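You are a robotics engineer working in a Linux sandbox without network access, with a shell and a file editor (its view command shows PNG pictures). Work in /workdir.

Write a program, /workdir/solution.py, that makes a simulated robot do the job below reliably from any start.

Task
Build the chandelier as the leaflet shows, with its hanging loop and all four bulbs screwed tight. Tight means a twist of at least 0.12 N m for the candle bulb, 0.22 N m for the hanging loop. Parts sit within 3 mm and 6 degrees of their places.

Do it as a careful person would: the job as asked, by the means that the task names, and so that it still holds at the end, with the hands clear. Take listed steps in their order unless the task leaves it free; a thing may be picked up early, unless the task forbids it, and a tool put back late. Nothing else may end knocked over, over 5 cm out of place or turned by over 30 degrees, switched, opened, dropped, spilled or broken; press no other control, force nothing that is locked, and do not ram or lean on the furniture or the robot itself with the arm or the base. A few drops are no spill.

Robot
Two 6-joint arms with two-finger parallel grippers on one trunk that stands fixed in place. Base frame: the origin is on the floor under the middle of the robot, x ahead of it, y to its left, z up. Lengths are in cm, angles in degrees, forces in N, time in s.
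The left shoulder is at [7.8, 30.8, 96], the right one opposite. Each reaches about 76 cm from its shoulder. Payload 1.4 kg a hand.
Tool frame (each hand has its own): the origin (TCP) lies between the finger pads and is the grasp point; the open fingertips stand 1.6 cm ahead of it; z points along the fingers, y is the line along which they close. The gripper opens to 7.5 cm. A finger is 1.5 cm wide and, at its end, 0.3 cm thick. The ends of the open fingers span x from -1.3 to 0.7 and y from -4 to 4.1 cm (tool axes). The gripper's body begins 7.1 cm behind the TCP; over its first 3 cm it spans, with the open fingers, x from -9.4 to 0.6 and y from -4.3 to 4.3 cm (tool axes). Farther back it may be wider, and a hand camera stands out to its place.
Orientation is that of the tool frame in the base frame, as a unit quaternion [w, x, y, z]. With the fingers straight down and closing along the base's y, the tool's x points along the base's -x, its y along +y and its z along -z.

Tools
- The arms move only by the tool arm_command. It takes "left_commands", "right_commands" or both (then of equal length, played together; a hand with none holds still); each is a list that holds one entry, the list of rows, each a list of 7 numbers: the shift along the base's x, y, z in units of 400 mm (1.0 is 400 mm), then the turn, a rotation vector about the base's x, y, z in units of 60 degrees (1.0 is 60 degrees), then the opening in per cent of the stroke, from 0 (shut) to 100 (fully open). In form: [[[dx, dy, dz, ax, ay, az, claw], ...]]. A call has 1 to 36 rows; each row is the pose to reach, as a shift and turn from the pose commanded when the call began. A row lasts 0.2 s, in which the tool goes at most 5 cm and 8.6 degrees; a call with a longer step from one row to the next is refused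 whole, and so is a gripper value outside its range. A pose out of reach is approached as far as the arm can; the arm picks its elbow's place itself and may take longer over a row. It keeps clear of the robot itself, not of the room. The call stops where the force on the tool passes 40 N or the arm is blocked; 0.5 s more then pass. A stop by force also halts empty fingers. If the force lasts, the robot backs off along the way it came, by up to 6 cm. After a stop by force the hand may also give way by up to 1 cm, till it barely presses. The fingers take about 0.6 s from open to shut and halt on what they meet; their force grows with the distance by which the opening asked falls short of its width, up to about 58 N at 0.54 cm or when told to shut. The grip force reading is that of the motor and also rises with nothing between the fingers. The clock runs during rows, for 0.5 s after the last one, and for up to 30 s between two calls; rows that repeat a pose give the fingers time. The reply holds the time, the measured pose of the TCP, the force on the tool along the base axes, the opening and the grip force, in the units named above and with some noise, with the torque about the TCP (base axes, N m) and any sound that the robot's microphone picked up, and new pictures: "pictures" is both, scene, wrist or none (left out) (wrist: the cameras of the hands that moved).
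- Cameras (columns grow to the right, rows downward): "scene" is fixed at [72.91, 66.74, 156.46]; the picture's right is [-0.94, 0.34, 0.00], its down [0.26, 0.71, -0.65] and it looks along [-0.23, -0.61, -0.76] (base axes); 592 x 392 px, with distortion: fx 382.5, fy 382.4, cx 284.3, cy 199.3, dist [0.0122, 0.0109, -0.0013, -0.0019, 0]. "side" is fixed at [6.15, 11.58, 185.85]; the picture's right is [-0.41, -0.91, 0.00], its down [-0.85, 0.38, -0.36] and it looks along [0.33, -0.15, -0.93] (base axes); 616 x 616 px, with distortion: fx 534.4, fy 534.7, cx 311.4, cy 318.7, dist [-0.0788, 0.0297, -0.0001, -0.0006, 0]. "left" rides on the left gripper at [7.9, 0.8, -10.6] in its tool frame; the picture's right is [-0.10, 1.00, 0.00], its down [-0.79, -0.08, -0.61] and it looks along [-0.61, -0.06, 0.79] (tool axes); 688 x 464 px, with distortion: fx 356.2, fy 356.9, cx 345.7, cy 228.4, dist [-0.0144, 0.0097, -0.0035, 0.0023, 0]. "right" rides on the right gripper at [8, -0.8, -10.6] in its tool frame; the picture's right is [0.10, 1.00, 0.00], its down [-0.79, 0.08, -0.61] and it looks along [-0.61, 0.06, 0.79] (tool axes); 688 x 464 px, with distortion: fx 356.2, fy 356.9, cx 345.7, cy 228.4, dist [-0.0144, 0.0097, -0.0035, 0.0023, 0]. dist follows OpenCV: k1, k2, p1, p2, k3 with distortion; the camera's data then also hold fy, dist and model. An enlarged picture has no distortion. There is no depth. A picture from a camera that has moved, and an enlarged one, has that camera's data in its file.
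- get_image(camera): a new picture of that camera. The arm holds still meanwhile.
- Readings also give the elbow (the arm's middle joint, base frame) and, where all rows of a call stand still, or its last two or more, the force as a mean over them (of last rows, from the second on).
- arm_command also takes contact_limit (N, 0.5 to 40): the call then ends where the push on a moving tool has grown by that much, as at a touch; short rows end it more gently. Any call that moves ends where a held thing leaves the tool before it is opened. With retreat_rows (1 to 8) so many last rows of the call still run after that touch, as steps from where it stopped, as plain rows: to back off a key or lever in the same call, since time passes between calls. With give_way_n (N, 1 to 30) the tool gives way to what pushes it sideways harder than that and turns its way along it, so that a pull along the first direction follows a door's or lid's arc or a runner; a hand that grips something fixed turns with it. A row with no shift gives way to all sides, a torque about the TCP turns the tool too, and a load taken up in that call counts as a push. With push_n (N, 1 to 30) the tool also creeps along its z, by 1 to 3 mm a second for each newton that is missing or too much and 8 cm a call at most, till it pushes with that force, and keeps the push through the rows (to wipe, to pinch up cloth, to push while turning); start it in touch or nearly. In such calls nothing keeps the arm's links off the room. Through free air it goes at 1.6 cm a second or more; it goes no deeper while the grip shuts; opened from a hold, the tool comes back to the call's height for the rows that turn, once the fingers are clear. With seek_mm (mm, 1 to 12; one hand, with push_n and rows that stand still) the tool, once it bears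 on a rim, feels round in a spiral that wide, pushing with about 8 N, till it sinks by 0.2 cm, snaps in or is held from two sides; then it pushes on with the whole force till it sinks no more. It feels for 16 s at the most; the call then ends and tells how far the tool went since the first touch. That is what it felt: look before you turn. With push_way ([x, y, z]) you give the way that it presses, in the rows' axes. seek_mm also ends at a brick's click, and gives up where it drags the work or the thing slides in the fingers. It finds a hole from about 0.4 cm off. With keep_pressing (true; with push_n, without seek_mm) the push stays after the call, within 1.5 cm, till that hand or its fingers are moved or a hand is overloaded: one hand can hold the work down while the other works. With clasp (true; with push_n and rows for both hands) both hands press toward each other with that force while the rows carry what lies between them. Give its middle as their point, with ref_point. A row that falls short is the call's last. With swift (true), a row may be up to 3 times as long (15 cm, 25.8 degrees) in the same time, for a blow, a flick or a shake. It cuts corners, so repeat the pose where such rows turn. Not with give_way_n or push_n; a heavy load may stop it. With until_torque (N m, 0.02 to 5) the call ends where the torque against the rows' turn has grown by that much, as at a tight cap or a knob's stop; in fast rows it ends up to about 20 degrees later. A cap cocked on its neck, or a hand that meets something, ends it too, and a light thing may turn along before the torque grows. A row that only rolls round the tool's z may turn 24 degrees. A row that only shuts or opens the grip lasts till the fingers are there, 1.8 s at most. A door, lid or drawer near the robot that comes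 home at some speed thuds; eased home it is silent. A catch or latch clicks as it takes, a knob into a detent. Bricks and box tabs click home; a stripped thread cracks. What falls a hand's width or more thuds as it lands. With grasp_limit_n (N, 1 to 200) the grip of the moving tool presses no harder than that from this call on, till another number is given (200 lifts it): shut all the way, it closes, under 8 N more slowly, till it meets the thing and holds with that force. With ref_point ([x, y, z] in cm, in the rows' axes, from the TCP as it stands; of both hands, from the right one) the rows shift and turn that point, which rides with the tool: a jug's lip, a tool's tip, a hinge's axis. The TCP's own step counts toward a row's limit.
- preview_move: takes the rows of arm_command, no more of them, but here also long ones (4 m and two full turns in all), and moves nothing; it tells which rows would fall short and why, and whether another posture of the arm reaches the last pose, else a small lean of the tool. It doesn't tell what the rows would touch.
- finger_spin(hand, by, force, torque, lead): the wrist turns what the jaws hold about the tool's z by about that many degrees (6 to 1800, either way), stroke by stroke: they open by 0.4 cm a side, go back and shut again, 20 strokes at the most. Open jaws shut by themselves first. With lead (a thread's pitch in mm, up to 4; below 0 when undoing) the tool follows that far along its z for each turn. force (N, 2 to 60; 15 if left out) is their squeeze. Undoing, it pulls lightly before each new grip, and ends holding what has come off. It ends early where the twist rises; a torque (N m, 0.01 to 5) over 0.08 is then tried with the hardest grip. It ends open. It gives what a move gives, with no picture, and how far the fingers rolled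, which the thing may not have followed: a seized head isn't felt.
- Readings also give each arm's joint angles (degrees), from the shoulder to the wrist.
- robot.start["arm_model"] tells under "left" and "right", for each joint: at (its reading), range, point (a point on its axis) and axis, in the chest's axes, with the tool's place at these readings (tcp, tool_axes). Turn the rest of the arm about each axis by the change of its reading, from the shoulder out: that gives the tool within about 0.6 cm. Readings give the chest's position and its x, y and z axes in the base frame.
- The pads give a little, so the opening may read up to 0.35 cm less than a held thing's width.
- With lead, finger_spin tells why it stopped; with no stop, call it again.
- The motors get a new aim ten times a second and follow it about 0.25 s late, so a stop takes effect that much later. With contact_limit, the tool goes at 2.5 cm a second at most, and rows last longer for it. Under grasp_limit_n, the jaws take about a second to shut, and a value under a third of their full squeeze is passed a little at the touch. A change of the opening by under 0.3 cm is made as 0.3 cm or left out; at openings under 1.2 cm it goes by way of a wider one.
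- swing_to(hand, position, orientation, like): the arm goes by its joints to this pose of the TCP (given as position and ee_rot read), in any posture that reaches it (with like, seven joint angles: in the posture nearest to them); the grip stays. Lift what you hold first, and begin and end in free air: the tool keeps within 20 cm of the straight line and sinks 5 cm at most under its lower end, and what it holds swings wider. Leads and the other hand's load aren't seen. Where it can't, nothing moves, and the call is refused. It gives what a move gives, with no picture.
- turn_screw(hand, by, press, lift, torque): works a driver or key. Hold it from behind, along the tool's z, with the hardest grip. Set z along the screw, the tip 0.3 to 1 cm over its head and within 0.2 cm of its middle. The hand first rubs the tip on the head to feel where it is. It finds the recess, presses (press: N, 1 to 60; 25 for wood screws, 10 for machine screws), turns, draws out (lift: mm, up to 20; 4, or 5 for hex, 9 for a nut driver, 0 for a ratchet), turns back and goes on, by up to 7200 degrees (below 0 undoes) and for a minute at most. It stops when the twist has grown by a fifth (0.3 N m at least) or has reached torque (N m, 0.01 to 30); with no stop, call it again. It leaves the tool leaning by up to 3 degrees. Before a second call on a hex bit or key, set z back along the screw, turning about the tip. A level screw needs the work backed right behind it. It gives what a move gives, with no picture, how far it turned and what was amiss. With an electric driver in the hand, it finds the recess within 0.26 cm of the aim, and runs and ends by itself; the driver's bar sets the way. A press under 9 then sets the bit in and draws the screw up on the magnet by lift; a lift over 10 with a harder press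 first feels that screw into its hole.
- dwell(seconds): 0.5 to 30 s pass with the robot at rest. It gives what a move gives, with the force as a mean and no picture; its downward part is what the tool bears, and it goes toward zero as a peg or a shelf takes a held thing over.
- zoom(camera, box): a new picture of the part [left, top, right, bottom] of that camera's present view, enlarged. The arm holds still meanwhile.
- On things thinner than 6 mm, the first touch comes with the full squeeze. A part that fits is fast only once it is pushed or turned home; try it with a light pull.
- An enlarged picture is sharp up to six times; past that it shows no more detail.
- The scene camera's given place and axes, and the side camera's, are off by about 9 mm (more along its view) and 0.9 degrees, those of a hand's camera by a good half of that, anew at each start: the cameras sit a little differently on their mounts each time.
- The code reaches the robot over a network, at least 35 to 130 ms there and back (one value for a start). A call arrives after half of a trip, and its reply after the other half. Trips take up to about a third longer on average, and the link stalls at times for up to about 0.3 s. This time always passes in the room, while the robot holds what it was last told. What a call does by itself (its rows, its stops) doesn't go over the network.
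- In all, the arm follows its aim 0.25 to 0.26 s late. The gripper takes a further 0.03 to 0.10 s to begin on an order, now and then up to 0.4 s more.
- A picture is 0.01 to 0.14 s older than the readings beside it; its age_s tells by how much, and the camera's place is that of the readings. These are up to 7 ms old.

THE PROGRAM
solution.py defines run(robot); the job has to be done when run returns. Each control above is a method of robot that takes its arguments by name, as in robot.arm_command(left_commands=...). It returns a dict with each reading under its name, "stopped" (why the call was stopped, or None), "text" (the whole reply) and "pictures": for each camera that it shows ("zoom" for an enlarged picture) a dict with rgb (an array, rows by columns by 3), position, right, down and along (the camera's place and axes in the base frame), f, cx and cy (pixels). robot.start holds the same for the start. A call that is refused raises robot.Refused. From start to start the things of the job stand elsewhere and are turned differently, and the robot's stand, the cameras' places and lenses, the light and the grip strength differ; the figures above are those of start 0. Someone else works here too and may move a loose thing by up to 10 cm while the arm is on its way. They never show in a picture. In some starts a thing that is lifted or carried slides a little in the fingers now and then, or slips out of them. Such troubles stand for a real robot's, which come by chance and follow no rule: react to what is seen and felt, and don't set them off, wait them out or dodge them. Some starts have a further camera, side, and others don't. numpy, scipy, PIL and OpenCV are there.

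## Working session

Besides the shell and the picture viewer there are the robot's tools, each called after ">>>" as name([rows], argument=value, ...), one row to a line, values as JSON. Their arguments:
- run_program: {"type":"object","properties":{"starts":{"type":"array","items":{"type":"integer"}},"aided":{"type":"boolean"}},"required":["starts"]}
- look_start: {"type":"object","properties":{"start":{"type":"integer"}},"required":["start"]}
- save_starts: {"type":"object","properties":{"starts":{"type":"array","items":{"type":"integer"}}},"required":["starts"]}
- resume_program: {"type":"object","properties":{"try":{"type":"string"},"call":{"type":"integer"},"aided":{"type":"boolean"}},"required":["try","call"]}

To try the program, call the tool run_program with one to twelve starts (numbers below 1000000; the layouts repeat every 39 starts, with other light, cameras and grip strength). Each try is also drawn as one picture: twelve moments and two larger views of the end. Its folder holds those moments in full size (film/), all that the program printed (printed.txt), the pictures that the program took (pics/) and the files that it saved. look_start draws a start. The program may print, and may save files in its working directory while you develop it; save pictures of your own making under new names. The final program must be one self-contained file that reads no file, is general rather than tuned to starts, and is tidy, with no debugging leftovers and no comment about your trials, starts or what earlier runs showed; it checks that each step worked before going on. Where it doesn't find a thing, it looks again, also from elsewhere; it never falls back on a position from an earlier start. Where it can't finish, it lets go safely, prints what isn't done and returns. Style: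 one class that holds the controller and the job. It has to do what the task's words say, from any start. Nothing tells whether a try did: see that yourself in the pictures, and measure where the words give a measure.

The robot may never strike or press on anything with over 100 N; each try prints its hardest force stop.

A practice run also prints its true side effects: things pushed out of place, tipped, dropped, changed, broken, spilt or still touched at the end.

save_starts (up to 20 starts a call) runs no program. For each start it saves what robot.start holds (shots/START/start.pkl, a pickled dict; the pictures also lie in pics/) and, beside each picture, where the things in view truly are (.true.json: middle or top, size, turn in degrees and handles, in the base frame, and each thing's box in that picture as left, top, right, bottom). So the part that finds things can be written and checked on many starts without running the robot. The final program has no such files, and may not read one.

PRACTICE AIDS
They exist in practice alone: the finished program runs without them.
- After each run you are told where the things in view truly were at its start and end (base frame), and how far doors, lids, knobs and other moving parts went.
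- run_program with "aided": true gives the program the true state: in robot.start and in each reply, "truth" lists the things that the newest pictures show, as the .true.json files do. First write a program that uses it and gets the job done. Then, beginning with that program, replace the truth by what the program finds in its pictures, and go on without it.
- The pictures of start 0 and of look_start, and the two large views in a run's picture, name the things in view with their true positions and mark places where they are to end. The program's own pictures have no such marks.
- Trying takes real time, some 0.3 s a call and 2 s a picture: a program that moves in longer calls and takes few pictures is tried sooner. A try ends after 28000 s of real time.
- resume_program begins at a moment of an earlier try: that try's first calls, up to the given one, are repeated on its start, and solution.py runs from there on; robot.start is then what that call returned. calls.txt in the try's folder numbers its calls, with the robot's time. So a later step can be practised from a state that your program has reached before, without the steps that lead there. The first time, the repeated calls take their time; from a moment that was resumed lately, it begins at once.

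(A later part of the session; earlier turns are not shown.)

View /workdir/runs/033_start187/film.png

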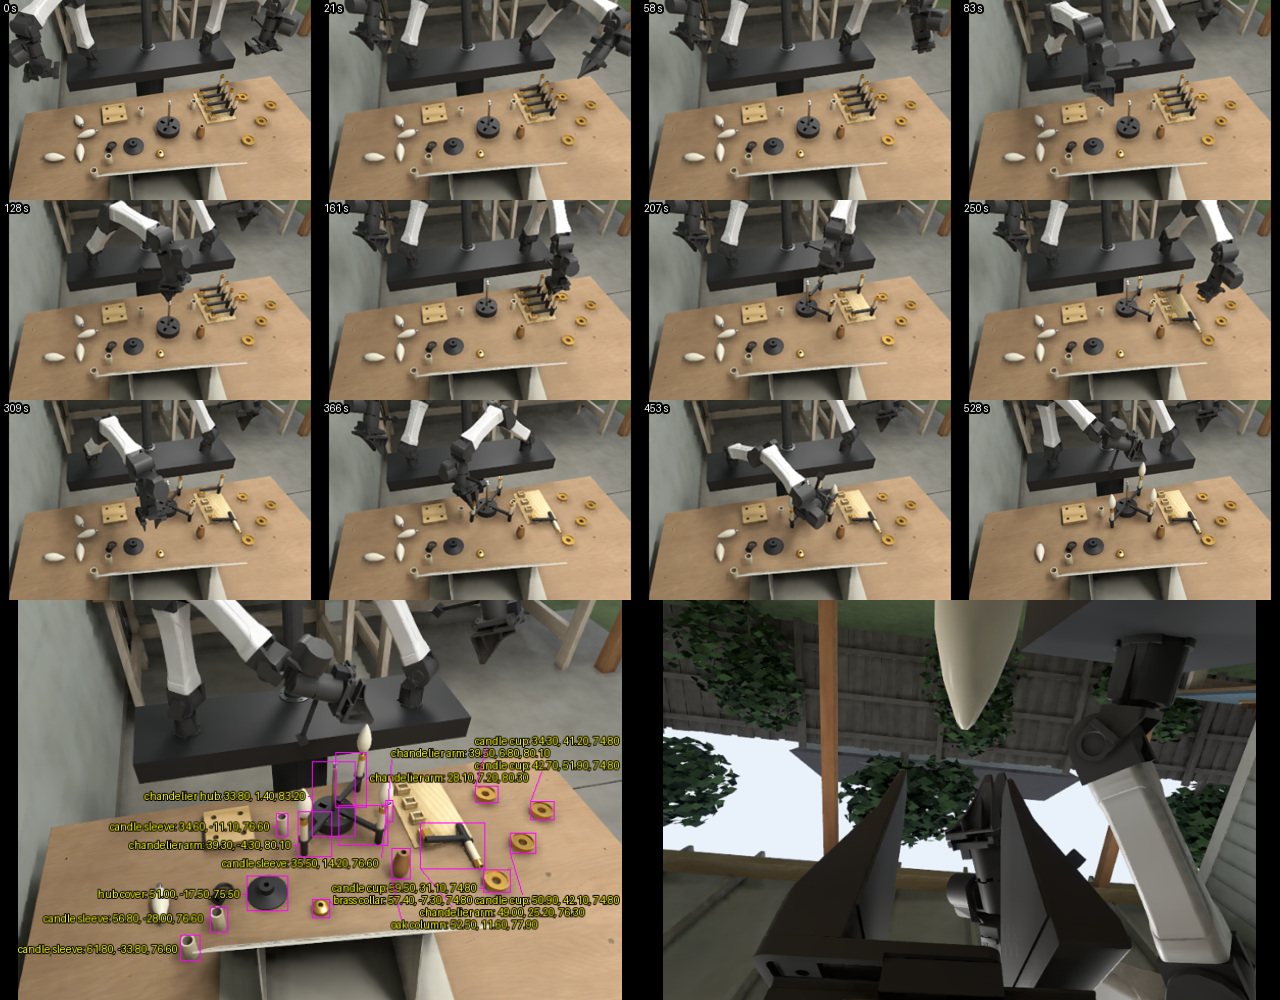

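```bash
cd /workdir; ls; wc -l src/*; cat dev/build.py
```

```text
dev
pics
runs
shots
solution.py
src
src_025
src_026
src_027
src_030
src_031
src_old
start0
    85 src/a_geom.py
   189 src/b_shape.py
   215 src/c_see.py
   127 src/d_arm.py
   180 src/e_parts.py
   277 src/f_map.py
   131 src/g_room.py
   179 src/h_control.py
   271 src/i_look.py
   263 src/j_plan.py
   335 src/k_skills.py
   158 src/l_job.py
  2410 total
import glob,sys
def source(): return ''.join(open(f).read().rstrip('\n')+'\n\n\n' for f in sorted(glob.glob('/workdir/src/*.py'))).replace('\n\n\n    ','\n\n    ').rstrip('\n')+'\n'
def devsource(): return source()+'\n\n'+open('/workdir/dev/tail.py').read()
if __name__=='__main__':
    s=source() if sys.argv[1:]==['final'] else devsource()+'\n'.join(sys.argv[1:])+'\n'
    compile(s,'solution.py','exec');open('/workdir/solution.py','w').write(s)
```

```bash
cd /workdir; cp -r src src_037; ls dev/resume.txt 2>/dev/null; python dev/build.py; tail -5 solution.py; wc -l solution.py
```

```text
def _rec(s):
    if s.setbacks>4: raise RuntimeError('dev abort')
    _persist(s)
Dev.recover=_rec

2522 solution.py
```

>>> run_program(starts=[334,338,312,313,314,315,316,317,318,319,320,321])

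```text
start 334: the program ran to its end; ended at 2003 s after 973 calls; force stops 0; side effects: none; picture: runs/037_start334/film.png
truly, at the start (base frame, cm): chandelier hub middle [51.4, -3.9, 83.2], turned 82.0 degrees; chandelier arm middle [23.5, 20.9, 80.7], turned 90.0 degrees; candle cup middle [38.3, 34.7, 74.8], turned 100.0 degrees; candle sleeve middle [41.6, -38.9, 76.6], turned -91.0 degrees; chandelier arm middle [28.7, 20.9, 80.7], turned 90.0 degrees; candle cup middle [51.6, 27.9, 74.8], turned -85.0 degrees; candle sleeve middle [39.4, -3.1, 76.6], turned 49.0 degrees; chandelier arm middle [33.9, 20.9, 80.7], turned 90.0 degrees; candle cup middle [49.7, 9.3, 74.8], turned -4.0 degrees; candle sleeve middle [38.4, -25.8, 76.6], turned 90.0 degrees; chandelier arm middle [39.1, 20.9, 80.7], turned 90.0 degrees; candle cup middle [32.9, 5.9, 74.8], turned 57.0 degrees; candle sleeve middle [66.1, -43.7, 76.6], turned 99.0 degrees; hub cover middle [24.8, -42.1, 75.5], turned 145.0 degrees; oak column middle [48.7, -50.5, 77.9], turned 6.0 degrees; brass collar middle [55.5, -19.5, 74.8], turned -168.0 degrees
truly, at the end (base frame, cm): chandelier hub middle [32.7, -1.8, 83.2], turned 45.0 degrees; chandelier arm middle [27.3, 3.9, 80.1], turned 133.0 degrees; candle cup middle [23.7, -10.3, 80.4], turned 38.0 degrees; candle sleeve middle [23.6, -10.3, 83.4], turned 179.0 degrees; chandelier arm middle [38.3, 3.9, 80.1], turned 45.0 degrees; candle cup middle [41.6, -10.4, 80.5], turned -81.0 degrees; candle sleeve middle [24.2, 7.2, 83.4], turned 132.0 degrees; chandelier arm middle [27.0, -7.3, 80.1], turned -137.0 degrees; candle cup middle [24.1, 7.3, 80.5], turned 58.0 degrees; candle sleeve middle [41.6, -10.4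, 83.4], turned 108.0 degrees; chandelier arm middle [38.4, -7.3, 80.1], turned -44.0 degrees; candle cup middle [41.6, 7.2, 80.4], turned 85.0 degrees; candle sleeve middle [41.6, 7.1, 83.4], turned -146.0 degrees; hub cover middle [32.7, -1.9, 80.3], turned -33.0 degrees; oak column middle [32.7, -1.8, 85.7], turned 82.0 degrees; brass collar middle [32.7, -1.8, 90.4], turned -135.0 degrees
Setback: the right arm was stopped: stopped in row 6 (right hand): the held thing left the tool; the commanded pose is now the measured one.
Setback: the hub is not where it was.
The chandelier is built.
calls 973 cpu 216 MB 363 seated 20

start 338: the program ran to its end; ended at 1711 s after 868 calls; force stops 1, the hardest at 40 N; side effects: none; picture: runs/037_start338/film.png
truly, at the start (base frame, cm): chandelier hub middle [52.0, 2.3, 83.2], turned -37.0 degrees; chandelier arm middle [33.5, 20.9, 80.7], turned 90.0 degrees; candle cup middle [52.1, 33.3, 74.8], turned 176.0 degrees; candle sleeve middle [31.3, -15.9, 76.6], turned -165.0 degrees; chandelier arm middle [38.7, 20.9, 80.7], turned 90.0 degrees; candle cup middle [46.3, 51.1, 74.8], turned 176.0 degrees; candle sleeve middle [62.7, -9.0, 76.6], turned 22.0 degrees; chandelier arm middle [43.9, 20.9, 80.7], turned 90.0 degrees; candle cup middle [54.3, 45.4, 74.8], turned 150.0 degrees; candle sleeve middle [66.2, -25.3, 76.6], turned -80.0 degrees; chandelier arm middle [49.1, 20.9, 80.7], turned 90.0 degrees; candle cup middle [67.7, 13.4, 74.8], turned 103.0 degrees; candle sleeve middle [46.4, -39.8, 76.6], turned 56.0 degrees; hub cover middle [37.5, -43.5, 75.5], turned -93.0 degrees; oak column middle [43.9, -19.5, 77.9], turned 127.0 degrees; brass collar middle [49.1, -46.2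, 74.8], turned -152.0 degrees
truly, at the end (base frame, cm): chandelier hub middle [38.2, -0.1, 83.2], turned -47.0 degrees; chandelier arm middle [32.8, 5.7, 80.1], turned 132.0 degrees; candle cup middle [29.8, 9.2, 80.5], turned 127.0 degrees; candle sleeve middle [28.9, -8.5, 83.4], turned 158.0 degrees; chandelier arm middle [43.9, 5.3, 80.1], turned 44.0 degrees; candle cup middle [47.2, 8.5, 80.4], turned 159.0 degrees; candle sleeve middle [47.2, 8.5, 83.4], turned 67.0 degrees; chandelier arm middle [43.7, -5.9, 80.1], turned -46.0 degrees; candle cup middle [46.9, -9.0, 80.5], turned 62.0 degrees; candle sleeve middle [29.7, 9.2, 83.4], turned 18.0 degrees; chandelier arm middle [32.4, -5.5, 80.1], turned -137.0 degrees; candle cup middle [29.0, -8.5, 80.5], turned 81.0 degrees; candle sleeve middle [46.9, -9.1, 83.4], turned 73.0 degrees; hub cover middle [38.2, -0.2, 80.3], turned -108.0 degrees; oak column middle [38.2, -0.1, 85.7], turned 91.0 degrees; brass collar middle [38.2, -0.2, 90.4], turned -49.0 degrees
The chandelier is built.
calls 868 cpu 167 MB 363 seated 20

start 312: the program ran to its end; ended at 1772 s after 873 calls; force stops 0; side effects: none; picture: runs/037_start312/film.png
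truly, at the start (base frame, cm): chandelier hub middle [36.3, -8.4, 83.2], turned 24.0 degrees; chandelier arm middle [33.5, 20.9, 80.7], turned 90.0 degrees; candle cup middle [61.3, 13.6, 74.8], turned -15.0 degrees; candle sleeve middle [68.5, -33.2, 76.6], turned -89.0 degrees; chandelier arm middle [38.7, 20.9, 80.7], turned 90.0 degrees; candle cup middle [48.0, 45.9, 74.8], turned 95.0 degrees; candle sleeve middle [51.6, -29.0, 76.6], turned -50.0 degrees; chandelier arm middle [43.9, 20.9, 80.7], turned 90.0 degrees; candle cup middle [66.3, -0.5, 74.8], turned 49.0 degrees; candle sleeve middle [36.9, -58.6, 76.6], turned -65.0 degrees; chandelier arm middle [49.1, 20.9, 80.7], turned 90.0 degrees; candle cup middle [43.8, 4.5, 74.8], turned -42.0 degrees; candle sleeve middle [58.5, -37.4, 76.6], turned 82.0 degrees; hub cover middle [36.7, -43.9, 75.5], turned -35.0 degrees; oak column middle [36.8, -19.1, 77.9], turned 99.0 degrees; brass collar middle [60.1, -22.1, 74.8], turned 79.0 degrees
truly, at the end (base frame, cm): chandelier hub middle [37.8, -0.1, 83.2], turned 44.0 degrees; chandelier arm middle [32.4, 5.6, 80.1], turned 133.0 degrees; candle cup middle [46.4, -9.0, 80.5], turned 29.0 degrees; candle sleeve middle [29.3, 9.0, 83.4], turned -13.0 degrees; chandelier arm middle [43.5, 5.3, 80.1], turned 43.0 degrees; candle cup middle [46.8, 8.4, 80.5], turned 48.0 degrees; candle sleeve middle [46.3, -9.1, 83.4], turned 27.0 degrees; chandelier arm middle [43.2, -5.8, 80.1], turned -46.0 degrees; candle cup middle [28.7, -8.7, 80.4], turned -7.0 degrees; candle sleeve middle [28.6, -8.6, 83.4], turned -144.0 degrees; chandelier arm middle [32.0, -5.5, 80.1], turned -138.0 degrees; candle cup middle [29.2, 9.0, 80.4], turned 116.0 degrees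; candle sleeve middle [46.9, 8.5, 83.4], turned 98.0 degrees; hub cover middle [37.7, -0.2, 80.3], turned -50.0 degrees; oak column middle [37.7, -0.1, 85.7], turned 46.0 degrees; brass collar middle [37.7, -0.1, 90.4], turned 119.0 degrees
The chandelier is built.
calls 873 cpu 176 MB 363 seated 20

start 313: the program ran to its end; ended at 1722 s after 868 calls; force stops 0; side effects: none; picture: runs/037_start313/film.png
truly, at the start (base frame, cm): chandelier hub middle [54.4, -9.4, 83.2], turned -101.0 degrees; chandelier arm middle [28.5, 15.9, 80.7], turned 90.0 degrees; candle cup middle [54.7, 31.1, 74.8], turned -171.0 degrees; candle sleeve middle [29.8, -55.7, 76.6], turned -170.0 degrees; chandelier arm middle [33.7, 15.9, 80.7], turned 90.0 degrees; candle cup middle [59.1, 16.2, 74.8], turned 155.0 degrees; candle sleeve middle [59.7, -37.0, 76.6], turned -90.0 degrees; chandelier arm middle [38.9, 15.9, 80.7], turned 90.0 degrees; candle cup middle [32.5, 1.1, 74.8], turned 5.0 degrees; candle sleeve middle [44.9, -41.2, 76.6], turned -92.0 degrees; chandelier arm middle [44.1, 15.9, 80.7], turned 90.0 degrees; candle cup middle [52.7, -30.3, 74.8], turned 142.0 degrees; candle sleeve middle [53.6, -40.7, 76.6], turned -1.0 degrees; hub cover middle [43.1, -58.9, 75.5], turned -23.0 degrees; oak column middle [26.6, -44.6, 77.9], turned 87.0 degrees; brass collar middle [73.0, -37.7, 74.8], turned 78.0 degrees
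truly, at the end (base frame, cm): chandelier hub middle [33.4, -6.1, 83.2], turned -134.0 degrees; chandelier arm middle [27.8, -0.5, 80.1], turned 134.0 degrees; candle cup middle [42.0, 2.9, 80.4], turned 143.0 degrees; candle sleeve middle [24.6, -14.9, 83.4], turned -84.0 degrees; chandelier arm middle [38.9, -0.3, 80.1], turned 46.0 degrees; candle cup middle [42.1, -14.9, 80.4], turned 141.0 degrees; candle sleeve middle [42.1, 3.0, 83.4], turned -43.0 degrees; chandelier arm middle [27.8, -11.7, 80.1], turned -135.0 degrees; candle cup middle [24.6, 2.8, 80.5], turned -133.0 degrees; candle sleeve middle [42.1, -14.9, 83.4], turned -62.0 degrees; chandelier arm middle [39.0, -11.6, 80.1], turned -46.0 degrees; candle cup middle [24.5, -14.8, 80.5], turned -1.0 degrees; candle sleeve middle [24.6, 2.7, 83.4], turned 41.0 degrees; hub cover middle [33.3, -6.0, 80.3], turned -133.0 degrees; oak column middle [33.4, -6.1, 85.7], turned -128.0 degrees; brass collar middle [33.4, -6.1, 90.4], turned -164.0 degrees
The chandelier is built.
calls 868 cpu 141 MB 363 seated 20

start 314: the program ran to its end; ended at 1786 s after 880 calls; force stops 0; side effects: none; picture: runs/037_start314/film.png
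truly, at the start (base frame, cm): chandelier hub middle [53.1, 5.6, 83.2], turned 177.0 degrees; chandelier arm middle [23.5, 20.9, 80.7], turned 90.0 degrees; candle cup middle [45.2, 37.6, 74.8], turned 89.0 degrees; candle sleeve middle [37.3, -7.5, 76.6], turned -144.0 degrees; chandelier arm middle [28.7, 20.9, 80.7], turned 90.0 degrees; candle cup middle [39.9, 6.0, 74.8], turned 85.0 degrees; candle sleeve middle [58.5, -29.6, 76.6], turned -19.0 degrees; chandelier arm middle [33.9, 20.9, 80.7], turned 90.0 degrees; candle cup middle [32.9, 44.0, 74.8], turned 38.0 degrees; candle sleeve middle [25.4, -41.0, 76.6], turned 172.0 degrees; chandelier arm middle [39.1, 20.9, 80.7], turned 90.0 degrees; candle cup middle [45.7, -23.1, 74.8], turned -68.0 degrees; candle sleeve middle [62.1, -23.0, 76.6], turned -171.0 degrees; hub cover middle [23.9, -51.6, 75.5], turned 103.0 degrees; oak column middle [39.9, -31.5, 77.9], turned -6.0 degrees; brass collar middle [36.5, -23.4, 74.8], turned 124.0 degrees
truly, at the end (base frame, cm): chandelier hub middle [31.0, -1.4, 83.2], turned 137.0 degrees; chandelier arm middle [25.3, 4.1, 80.1], turned 136.0 degrees; candle cup middle [39.8, -10.0, 80.5], turned 43.0 degrees; candle sleeve middle [39.9, -10.0, 83.4], turned 49.0 degrees; chandelier arm middle [25.6, -7.2, 80.1], turned -133.0 degrees; candle cup middle [39.7, 7.5, 80.4], turned 114.0 degrees; candle sleeve middle [39.7, 7.4, 83.4], turned 24.0 degrees; chandelier arm middle [36.5, 4.3, 80.1], turned 45.0 degrees; candle cup middle [21.9, 7.3, 80.5], turned 100.0 degrees; candle sleeve middle [22.4, -10.5, 83.4], turned -157.0 degrees; chandelier arm middle [36.6, -6.9, 80.1], turned -45.0 degrees; candle cup middle [22.4, -10.5, 80.5], turned -172.0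 degrees; candle sleeve middle [22.0, 7.2, 83.4], turned -128.0 degrees; hub cover middle [31.0, -1.4, 80.3], turned 150.0 degrees; oak column middle [30.9, -1.4, 85.7], turned 52.0 degrees; brass collar middle [31.0, -1.4, 90.4], turned 169.0 degrees
Setback: the hub cover is not where it was.
The chandelier is built.
calls 880 cpu 183 MB 365 seated 20

start 315: the program ran to its end; ended at 1764 s after 845 calls; force stops 0; side effects: none; picture: runs/037_start315/film.png
truly, at the start (base frame, cm): chandelier hub middle [42.7, 12.8, 83.2], turned -88.0 degrees; chandelier arm middle [28.5, 30.9, 80.7], turned 90.0 degrees; candle cup middle [56.4, 48.6, 74.8], turned 124.0 degrees; candle sleeve middle [53.1, 11.4, 76.6], turned 108.0 degrees; chandelier arm middle [33.7, 30.9, 80.7], turned 90.0 degrees; candle cup middle [60.2, 22.4, 74.8], turned -75.0 degrees; candle sleeve middle [48.8, -9.8, 76.6], turned 23.0 degrees; chandelier arm middle [38.9, 30.9, 80.7], turned 90.0 degrees; candle cup middle [34.7, 43.1, 74.8], turned -78.0 degrees; candle sleeve middle [54.9, -24.1, 76.6], turned 6.0 degrees; chandelier arm middle [44.1, 30.9, 80.7], turned 90.0 degrees; candle cup middle [27.4, 17.4, 74.8], turned -17.0 degrees; candle sleeve middle [41.4, -18.2, 76.6], turned 2.0 degrees; hub cover middle [29.6, -39.4, 75.5], turned -4.0 degrees; oak column middle [50.2, 2.9, 77.9], turned 117.0 degrees; brass collar middle [58.5, 7.7, 74.8], turned 165.0 degrees
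truly, at the end (base frame, cm): chandelier hub middle [32.6, 3.0, 83.2], turned -47.0 degrees; chandelier arm middle [37.8, -2.9, 80.1], turned -50.0 degrees; candle cup middle [24.0, 12.2, 80.4], turned -101.0 degrees; candle sleeve middle [41.7, 11.6, 83.4], turned 119.0 degrees; chandelier arm middle [38.4, 8.4, 80.1], turned 43.0 degrees; candle cup middle [23.4, -5.3, 80.5], turned -151.0 degrees; candle sleeve middle [23.4, -5.4, 83.4], turned -7.0 degrees; chandelier arm middle [26.8, -2.3, 80.1], turned -137.0 degrees; candle cup middle [41.7, 11.6, 80.5], turned 175.0 degrees; candle sleeve middle [40.8, -6.3, 83.4], turned 104.0 degrees; chandelier arm middle [27.2, 8.8, 80.1], turned 133.0 degrees; candle cup middle [40.8, -6.3, 80.4], turned -4.0 degrees; candle sleeve middle [24.0, 12.1, 83.4], turned -45.0 degrees; hub cover middle [32.6, 3.0, 80.3], turned 159.0 degrees; oak column middle [32.5, 3.1, 85.7], turned 161.0 degrees; brass collar middle [32.6, 3.1, 90.4], turned 162.0 degrees
Setback: the hub is not where it was.
The chandelier is built.
calls 845 cpu 156 MB 363 seated 20

start 316: the program ran to its end; ended at 1891 s after 904 calls; force stops 0; side effects: none; picture: runs/037_start316/film.png
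truly, at the start (base frame, cm): chandelier hub middle [56.2, -1.4, 83.2], turned -27.0 degrees; chandelier arm middle [28.5, 20.9, 80.7], turned 90.0 degrees; candle cup middle [44.5, 41.3, 74.8], turned -164.0 degrees; candle sleeve middle [38.3, 4.8, 76.6], turned -49.0 degrees; chandelier arm middle [33.7, 20.9, 80.7], turned 90.0 degrees; candle cup middle [28.0, 1.6, 74.8], turned 34.0 degrees; candle sleeve middle [50.6, -12.4, 76.6], turned 5.0 degrees; chandelier arm middle [38.9, 20.9, 80.7], turned 90.0 degrees; candle cup middle [61.0, 28.2, 74.8], turned -159.0 degrees; candle sleeve middle [67.0, -22.5, 76.6], turned -131.0 degrees; chandelier arm middle [44.1, 20.9, 80.7], turned 90.0 degrees; candle cup middle [56.7, 12.8, 74.8], turned 17.0 degrees; candle sleeve middle [44.9, -31.3, 76.6], turned -165.0 degrees; hub cover middle [35.6, -43.6, 75.5], turned 73.0 degrees; oak column middle [25.4, -18.4, 77.9], turned -18.0 degrees; brass collar middle [61.1, -16.8, 74.8], turned 80.0 degrees
truly, at the end (base frame, cm): chandelier hub middle [32.8, -1.1, 83.2], turned -47.0 degrees; chandelier arm middle [38.5, 4.4, 80.1], turned 43.0 degrees; candle cup middle [41.8, 7.5, 80.4], turned 134.0 degrees; candle sleeve middle [24.2, 7.8, 83.4], turned -1.0 degrees; chandelier arm middle [27.0, -6.5, 80.1], turned -137.0 degrees; candle cup middle [23.6, -9.6, 80.4], turned 30.0 degrees; candle sleeve middle [41.2, -10.2, 83.4], turned -6.0 degrees; chandelier arm middle [38.1, -6.9, 80.1], turned -47.0 degrees; candle cup middle [41.2, -10.2, 80.4], turned -163.0 degrees; candle sleeve middle [41.9, 7.4, 83.4], turned -37.0 degrees; chandelier arm middle [27.3, 4.6, 80.1], turned 133.0 degrees; candle cup middle [24.2, 7.8, 80.5], turned -31.0 degrees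; candle sleeve middle [23.6, -9.6, 83.4], turned -153.0 degrees; hub cover middle [32.7, -1.1, 80.3], turned 116.0 degrees; oak column middle [32.8, -1.1, 85.7], turned -66.0 degrees; brass collar middle [32.8, -1.1, 90.4], turned 113.0 degrees
The chandelier is built.
calls 904 cpu 193 MB 363 seated 20

start 317: the program ran to its end; ended at 1756 s after 870 calls; force stops 0; side effects: none; picture: runs/037_start317/film.png
truly, at the start (base frame, cm): chandelier hub middle [45.5, -2.3, 83.2], turned 6.0 degrees; chandelier arm middle [33.5, 20.9, 80.7], turned 90.0 degrees; candle cup middle [58.6, 23.1, 74.8], turned 56.0 degrees; candle sleeve middle [42.8, -12.3, 76.6], turned -1.0 degrees; chandelier arm middle [38.7, 20.9, 80.7], turned 90.0 degrees; candle cup middle [60.3, 37.2, 74.8], turned 126.0 degrees; candle sleeve middle [65.4, -14.8, 76.6], turned -112.0 degrees; chandelier arm middle [43.9, 20.9, 80.7], turned 90.0 degrees; candle cup middle [65.9, -2.6, 74.8], turned 160.0 degrees; candle sleeve middle [55.2, -53.6, 76.6], turned 81.0 degrees; chandelier arm middle [49.1, 20.9, 80.7], turned 90.0 degrees; candle cup middle [63.9, 8.6, 74.8], turned -3.0 degrees; candle sleeve middle [52.3, -48.9, 76.6], turned -176.0 degrees; hub cover middle [34.3, -50.7, 75.5], turned 80.0 degrees; oak column middle [48.7, -16.7, 77.9], turned 93.0 degrees; brass collar middle [56.8, -9.8, 74.8], turned 127.0 degrees
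truly, at the end (base frame, cm): chandelier hub middle [37.8, 0.1, 83.2], turned 45.0 degrees; chandelier arm middle [32.2, 5.7, 80.1], turned 136.0 degrees; candle cup middle [46.7, 8.9, 80.4], turned 9.0 degrees; candle sleeve middle [46.7, 8.9, 83.4], turned 27.0 degrees; chandelier arm middle [43.4, 5.7, 80.1], turned 44.0 degrees; candle cup middle [28.8, 8.9, 80.5], turned 69.0 degrees; candle sleeve middle [28.9, 8.9, 83.4], turned -18.0 degrees; chandelier arm middle [43.3, -5.6, 80.1], turned -47.0 degrees; candle cup middle [46.4, -8.9, 80.4], turned 173.0 degrees; candle sleeve middle [46.4, -8.9, 83.4], turned 137.0 degrees; chandelier arm middle [32.2, -5.5, 80.1], turned -135.0 degrees; candle cup middle [28.9, -8.6, 80.4], turned -2.0 degrees; candle sleeve middle [28.9, -8.6, 83.4], turned -70.0 degrees; hub cover middle [37.7, 0.1, 80.3], turned 82.0 degrees; oak column middle [37.7, 0.1, 85.7], turned -170.0 degrees; brass collar middle [37.8, 0.1, 90.4], turned 144.0 degrees
The chandelier is built.
calls 870 cpu 150 MB 367 seated 20

start 318: the program ran to its end; ended at 1734 s after 850 calls; force stops 0; side effects: none; picture: runs/037_start318/film.png
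truly, at the start (base frame, cm): chandelier hub middle [47.5, 3.7, 83.2], turned 33.0 degrees; chandelier arm middle [28.5, 20.9, 80.7], turned 90.0 degrees; candle cup middle [61.6, 15.3, 74.8], turned 66.0 degrees; candle sleeve middle [59.5, 0.2, 76.6], turned -65.0 degrees; chandelier arm middle [33.7, 20.9, 80.7], turned 90.0 degrees; candle cup middle [34.1, 41.4, 74.8], turned 4.0 degrees; candle sleeve middle [42.3, -33.6, 76.6], turned -24.0 degrees; chandelier arm middle [38.9, 20.9, 80.7], turned 90.0 degrees; candle cup middle [45.4, 35.5, 74.8], turned 51.0 degrees; candle sleeve middle [54.0, -21.4, 76.6], turned 28.0 degrees; chandelier arm middle [44.1, 20.9, 80.7], turned 90.0 degrees; candle cup middle [57.6, 38.4, 74.8], turned -121.0 degrees; candle sleeve middle [54.2, -6.5, 76.6], turned -86.0 degrees; hub cover middle [55.5, -51.6, 75.5], turned 134.0 degrees; oak column middle [64.1, -36.6, 77.9], turned 22.0 degrees; brass collar middle [43.5, -42.1, 74.8], turned -29.0 degrees
truly, at the end (base frame, cm): chandelier hub middle [33.2, 0.0, 83.2], turned 43.0 degrees; chandelier arm middle [38.5, -5.9, 80.1], turned -49.0 degrees; candle cup middle [41.5, -9.3, 80.4], turned 30.0 degrees; candle sleeve middle [24.8, 9.2, 83.4], turned 179.0 degrees; chandelier arm middle [27.8, 5.8, 80.1], turned 132.0 degrees; candle cup middle [24.7, 9.1, 80.5], turned -42.0 degrees; candle sleeve middle [24.2, -8.7, 83.4], turned -55.0 degrees; chandelier arm middle [38.9, 5.3, 80.1], turned 43.0 degrees; candle cup middle [42.3, 8.5, 80.4], turned -24.0 degrees; candle sleeve middle [41.4, -9.3, 83.4], turned 4.0 degrees; chandelier arm middle [27.4, -5.5, 80.1], turned -136.0 degrees; candle cup middle [24.2, -8.6, 80.4], turned 164.0 degrees; candle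 sleeve middle [42.4, 8.5, 83.4], turned -59.0 degrees; hub cover middle [33.1, -0.1, 80.3], turned -170.0 degrees; oak column middle [33.1, 0.0, 85.7], turned 97.0 degrees; brass collar middle [33.1, -0.1, 90.4], turned 117.0 degrees
The chandelier is built.
calls 850 cpu 155 MB 363 seated 20

start 319: the program ran to its end; ended at 1878 s after 888 calls; force stops 0; side effects: none; picture: runs/037_start319/film.png
truly, at the start (base frame, cm): chandelier hub middle [28.1, -6.1, 83.2], turned 81.0 degrees; chandelier arm middle [23.5, 25.9, 80.7], turned 90.0 degrees; candle cup middle [39.8, 41.9, 74.8], turned 70.0 degrees; candle sleeve middle [38.4, -38.9, 76.6], turned 104.0 degrees; chandelier arm middle [28.7, 25.9, 80.7], turned 90.0 degrees; candle cup middle [29.4, 38.1, 74.8], turned -69.0 degrees; candle sleeve middle [45.0, -21.5, 76.6], turned 46.0 degrees; chandelier arm middle [33.9, 25.9, 80.7], turned 90.0 degrees; candle cup middle [45.4, 12.7, 74.8], turned 70.0 degrees; candle sleeve middle [58.6, -23.9, 76.6], turned 10.0 degrees; chandelier arm middle [39.1, 25.9, 80.7], turned 90.0 degrees; candle cup middle [48.3, 26.5, 74.8], turned 48.0 degrees; candle sleeve middle [38.6, -16.9, 76.6], turned 150.0 degrees; hub cover middle [24.0, -41.5, 75.5], turned -180.0 degrees; oak column middle [38.0, 7.2, 77.9], turned -12.0 degrees; brass collar middle [50.7, -9.8, 74.8], turned -47.0 degrees
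truly, at the end (base frame, cm): chandelier hub middle [31.9, -1.2, 83.2], turned 45.0 degrees; chandelier arm middle [26.5, 4.6, 80.1], turned 133.0 degrees; candle cup middle [22.8, -9.9, 80.4], turned -23.0 degrees; candle sleeve middle [22.9, -9.9, 83.4], turned 27.0 degrees; chandelier arm middle [37.4, -6.9, 80.1], turned -46.0 degrees; candle cup middle [40.7, 7.6, 80.4], turned 171.0 degrees; candle sleeve middle [40.6, -10.1, 83.4], turned 70.0 degrees; chandelier arm middle [37.5, 4.3, 80.1], turned 44.0 degrees; candle cup middle [23.3, 8.0, 80.5], turned 69.0 degrees; candle sleeve middle [40.7, 7.5, 83.4], turned 144.0 degrees; chandelier arm middle [26.2, -6.8, 80.1], turned -136.0 degrees; candle cup middle [40.6, -10.0, 80.5], turned -44.0 degrees; candle sleeve middle [23.3, 7.8, 83.4], turned 170.0 degrees; hub cover middle [31.8, -1.2, 80.3], turned -168.0 degrees; oak column middle [31.8, -1.2, 85.7], turned 96.0 degrees; brass collar middle [31.9, -1.3, 90.4], turned -64.0 degrees
The chandelier is built.
calls 888 cpu 173 MB 363 seated 20

start 320: the program ran to its end; ended at 1784 s after 891 calls; force stops 0; side effects: none; picture: runs/037_start320/film.png
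truly, at the start (base frame, cm): chandelier hub middle [38.0, -4.2, 83.2], turned 6.0 degrees; chandelier arm middle [33.5, 15.9, 80.7], turned 90.0 degrees; candle cup middle [59.9, 28.1, 74.8], turned -93.0 degrees; candle sleeve middle [64.2, -9.7, 76.6], turned 40.0 degrees; chandelier arm middle [38.7, 15.9, 80.7], turned 90.0 degrees; candle cup middle [58.0, 19.0, 74.8], turned 68.0 degrees; candle sleeve middle [64.2, -39.1, 76.6], turned -15.0 degrees; chandelier arm middle [43.9, 15.9, 80.7], turned 90.0 degrees; candle cup middle [46.5, 38.4, 74.8], turned 137.0 degrees; candle sleeve middle [56.9, -27.0, 76.6], turned 92.0 degrees; chandelier arm middle [49.1, 15.9, 80.7], turned 90.0 degrees; candle cup middle [65.3, 10.3, 74.8], turned 153.0 degrees; candle sleeve middle [54.6, -52.4, 76.6], turned 56.0 degrees; hub cover middle [42.6, -58.3, 75.5], turned 52.0 degrees; oak column middle [54.8, -12.9, 77.9], turned -137.0 degrees; brass collar middle [63.0, -53.7, 74.8], turned 29.0 degrees
truly, at the end (base frame, cm): chandelier hub middle [37.9, -4.8, 83.2], turned 42.0 degrees; chandelier arm middle [43.3, -10.6, 80.1], turned -47.0 degrees; candle cup middle [28.6, -13.0, 80.4], turned -155.0 degrees; candle sleeve middle [29.6, 4.5, 83.4], turned 60.0 degrees; chandelier arm middle [32.0, -10.0, 80.1], turned -138.0 degrees; candle cup middle [47.3, 3.4, 80.5], turned 73.0 degrees; candle sleeve middle [47.3, 3.4, 83.4], turned -3.0 degrees; chandelier arm middle [43.9, 0.5, 80.1], turned 41.0 degrees; candle cup middle [29.5, 4.6, 80.5], turned 88.0 degrees; candle sleeve middle [28.6, -13.0, 83.4], turned 173.0 degrees; chandelier arm middle [32.7, 1.2, 80.1], turned 132.0 degrees; candle cup middle [46.4, -13.8, 80.4], turned 165.0 degrees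; candle sleeve middle [46.4, -13.8, 83.4], turned 144.0 degrees; hub cover middle [38.0, -4.7, 80.3], turned 66.0 degrees; oak column middle [37.9, -4.8, 85.7], turned -139.0 degrees; brass collar middle [37.9, -4.8, 90.4], turned 70.0 degrees
Setback: the candle cup is not where it was.
Setback: the candle sleeve is not where it was.
Setback: the candle sleeve is not where it was.
The chandelier is built.
calls 891 cpu 164 MB 363 seated 20

start 321: the program ran to its end; ended at 1798 s after 894 calls; force stops 0; side effects: none; picture: runs/037_start321/film.png
truly, at the start (base frame, cm): chandelier hub middle [54.4, 14.4, 83.2], turned 172.0 degrees; chandelier arm middle [28.5, 30.9, 80.7], turned 90.0 degrees; candle cup middle [38.3, 52.5, 74.8], turned 78.0 degrees; candle sleeve middle [36.4, -3.4, 76.6], turned 88.0 degrees; chandelier arm middle [33.7, 30.9, 80.7], turned 90.0 degrees; candle cup middle [50.6, 54.1, 74.8], turned 69.0 degrees; candle sleeve middle [55.3, -26.2, 76.6], turned 94.0 degrees; chandelier arm middle [38.9, 30.9, 80.7], turned 90.0 degrees; candle cup middle [55.2, 3.1, 74.8], turned -177.0 degrees; candle sleeve middle [25.1, 8.1, 76.6], turned -77.0 degrees; chandelier arm middle [44.1, 30.9, 80.7], turned 90.0 degrees; candle cup middle [33.5, 6.1, 74.8], turned 97.0 degrees; candle sleeve middle [55.2, -11.1, 76.6], turned 149.0 degrees; hub cover middle [30.4, -38.2, 75.5], turned 64.0 degrees; oak column middle [31.6, -28.0, 77.9], turned -137.0 degrees; brass collar middle [44.9, -7.1, 74.8], turned -128.0 degrees
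truly, at the end (base frame, cm): chandelier hub middle [34.3, 7.7, 83.2], turned -136.0 degrees; chandelier arm middle [28.8, 13.3, 80.1], turned 135.0 degrees; candle cup middle [43.5, 16.1, 80.4], turned -55.0 degrees; candle sleeve middle [43.6, 16.0, 83.4], turned 178.0 degrees; chandelier arm middle [40.1, 13.1, 80.1], turned 42.0 degrees; candle cup middle [25.6, 16.6, 80.5], turned 10.0 degrees; candle sleeve middle [25.3, -1.0, 83.4], turned -164.0 degrees; chandelier arm middle [39.9, 2.0, 80.1], turned -46.0 degrees; candle cup middle [25.2, -1.0, 80.4], turned -163.0 degrees; candle sleeve middle [25.6, 16.5, 83.4], turned -35.0 degrees; chandelier arm middle [28.7, 2.2, 80.1], turned -137.0 degrees; candle cup middle [42.9, -1.2, 80.5], turned 117.0 degrees; candle sleeve middle [42.9, -1.2, 83.4], turned 162.0 degrees; hub cover middle [34.3, 7.7, 80.3], turned 77.0 degrees; oak column middle [34.3, 7.6, 85.7], turned 178.0 degrees; brass collar middle [34.3, 7.6, 90.4], turned -174.0 degrees
The chandelier is built.
calls 894 cpu 168 MB 364 seated 20
```

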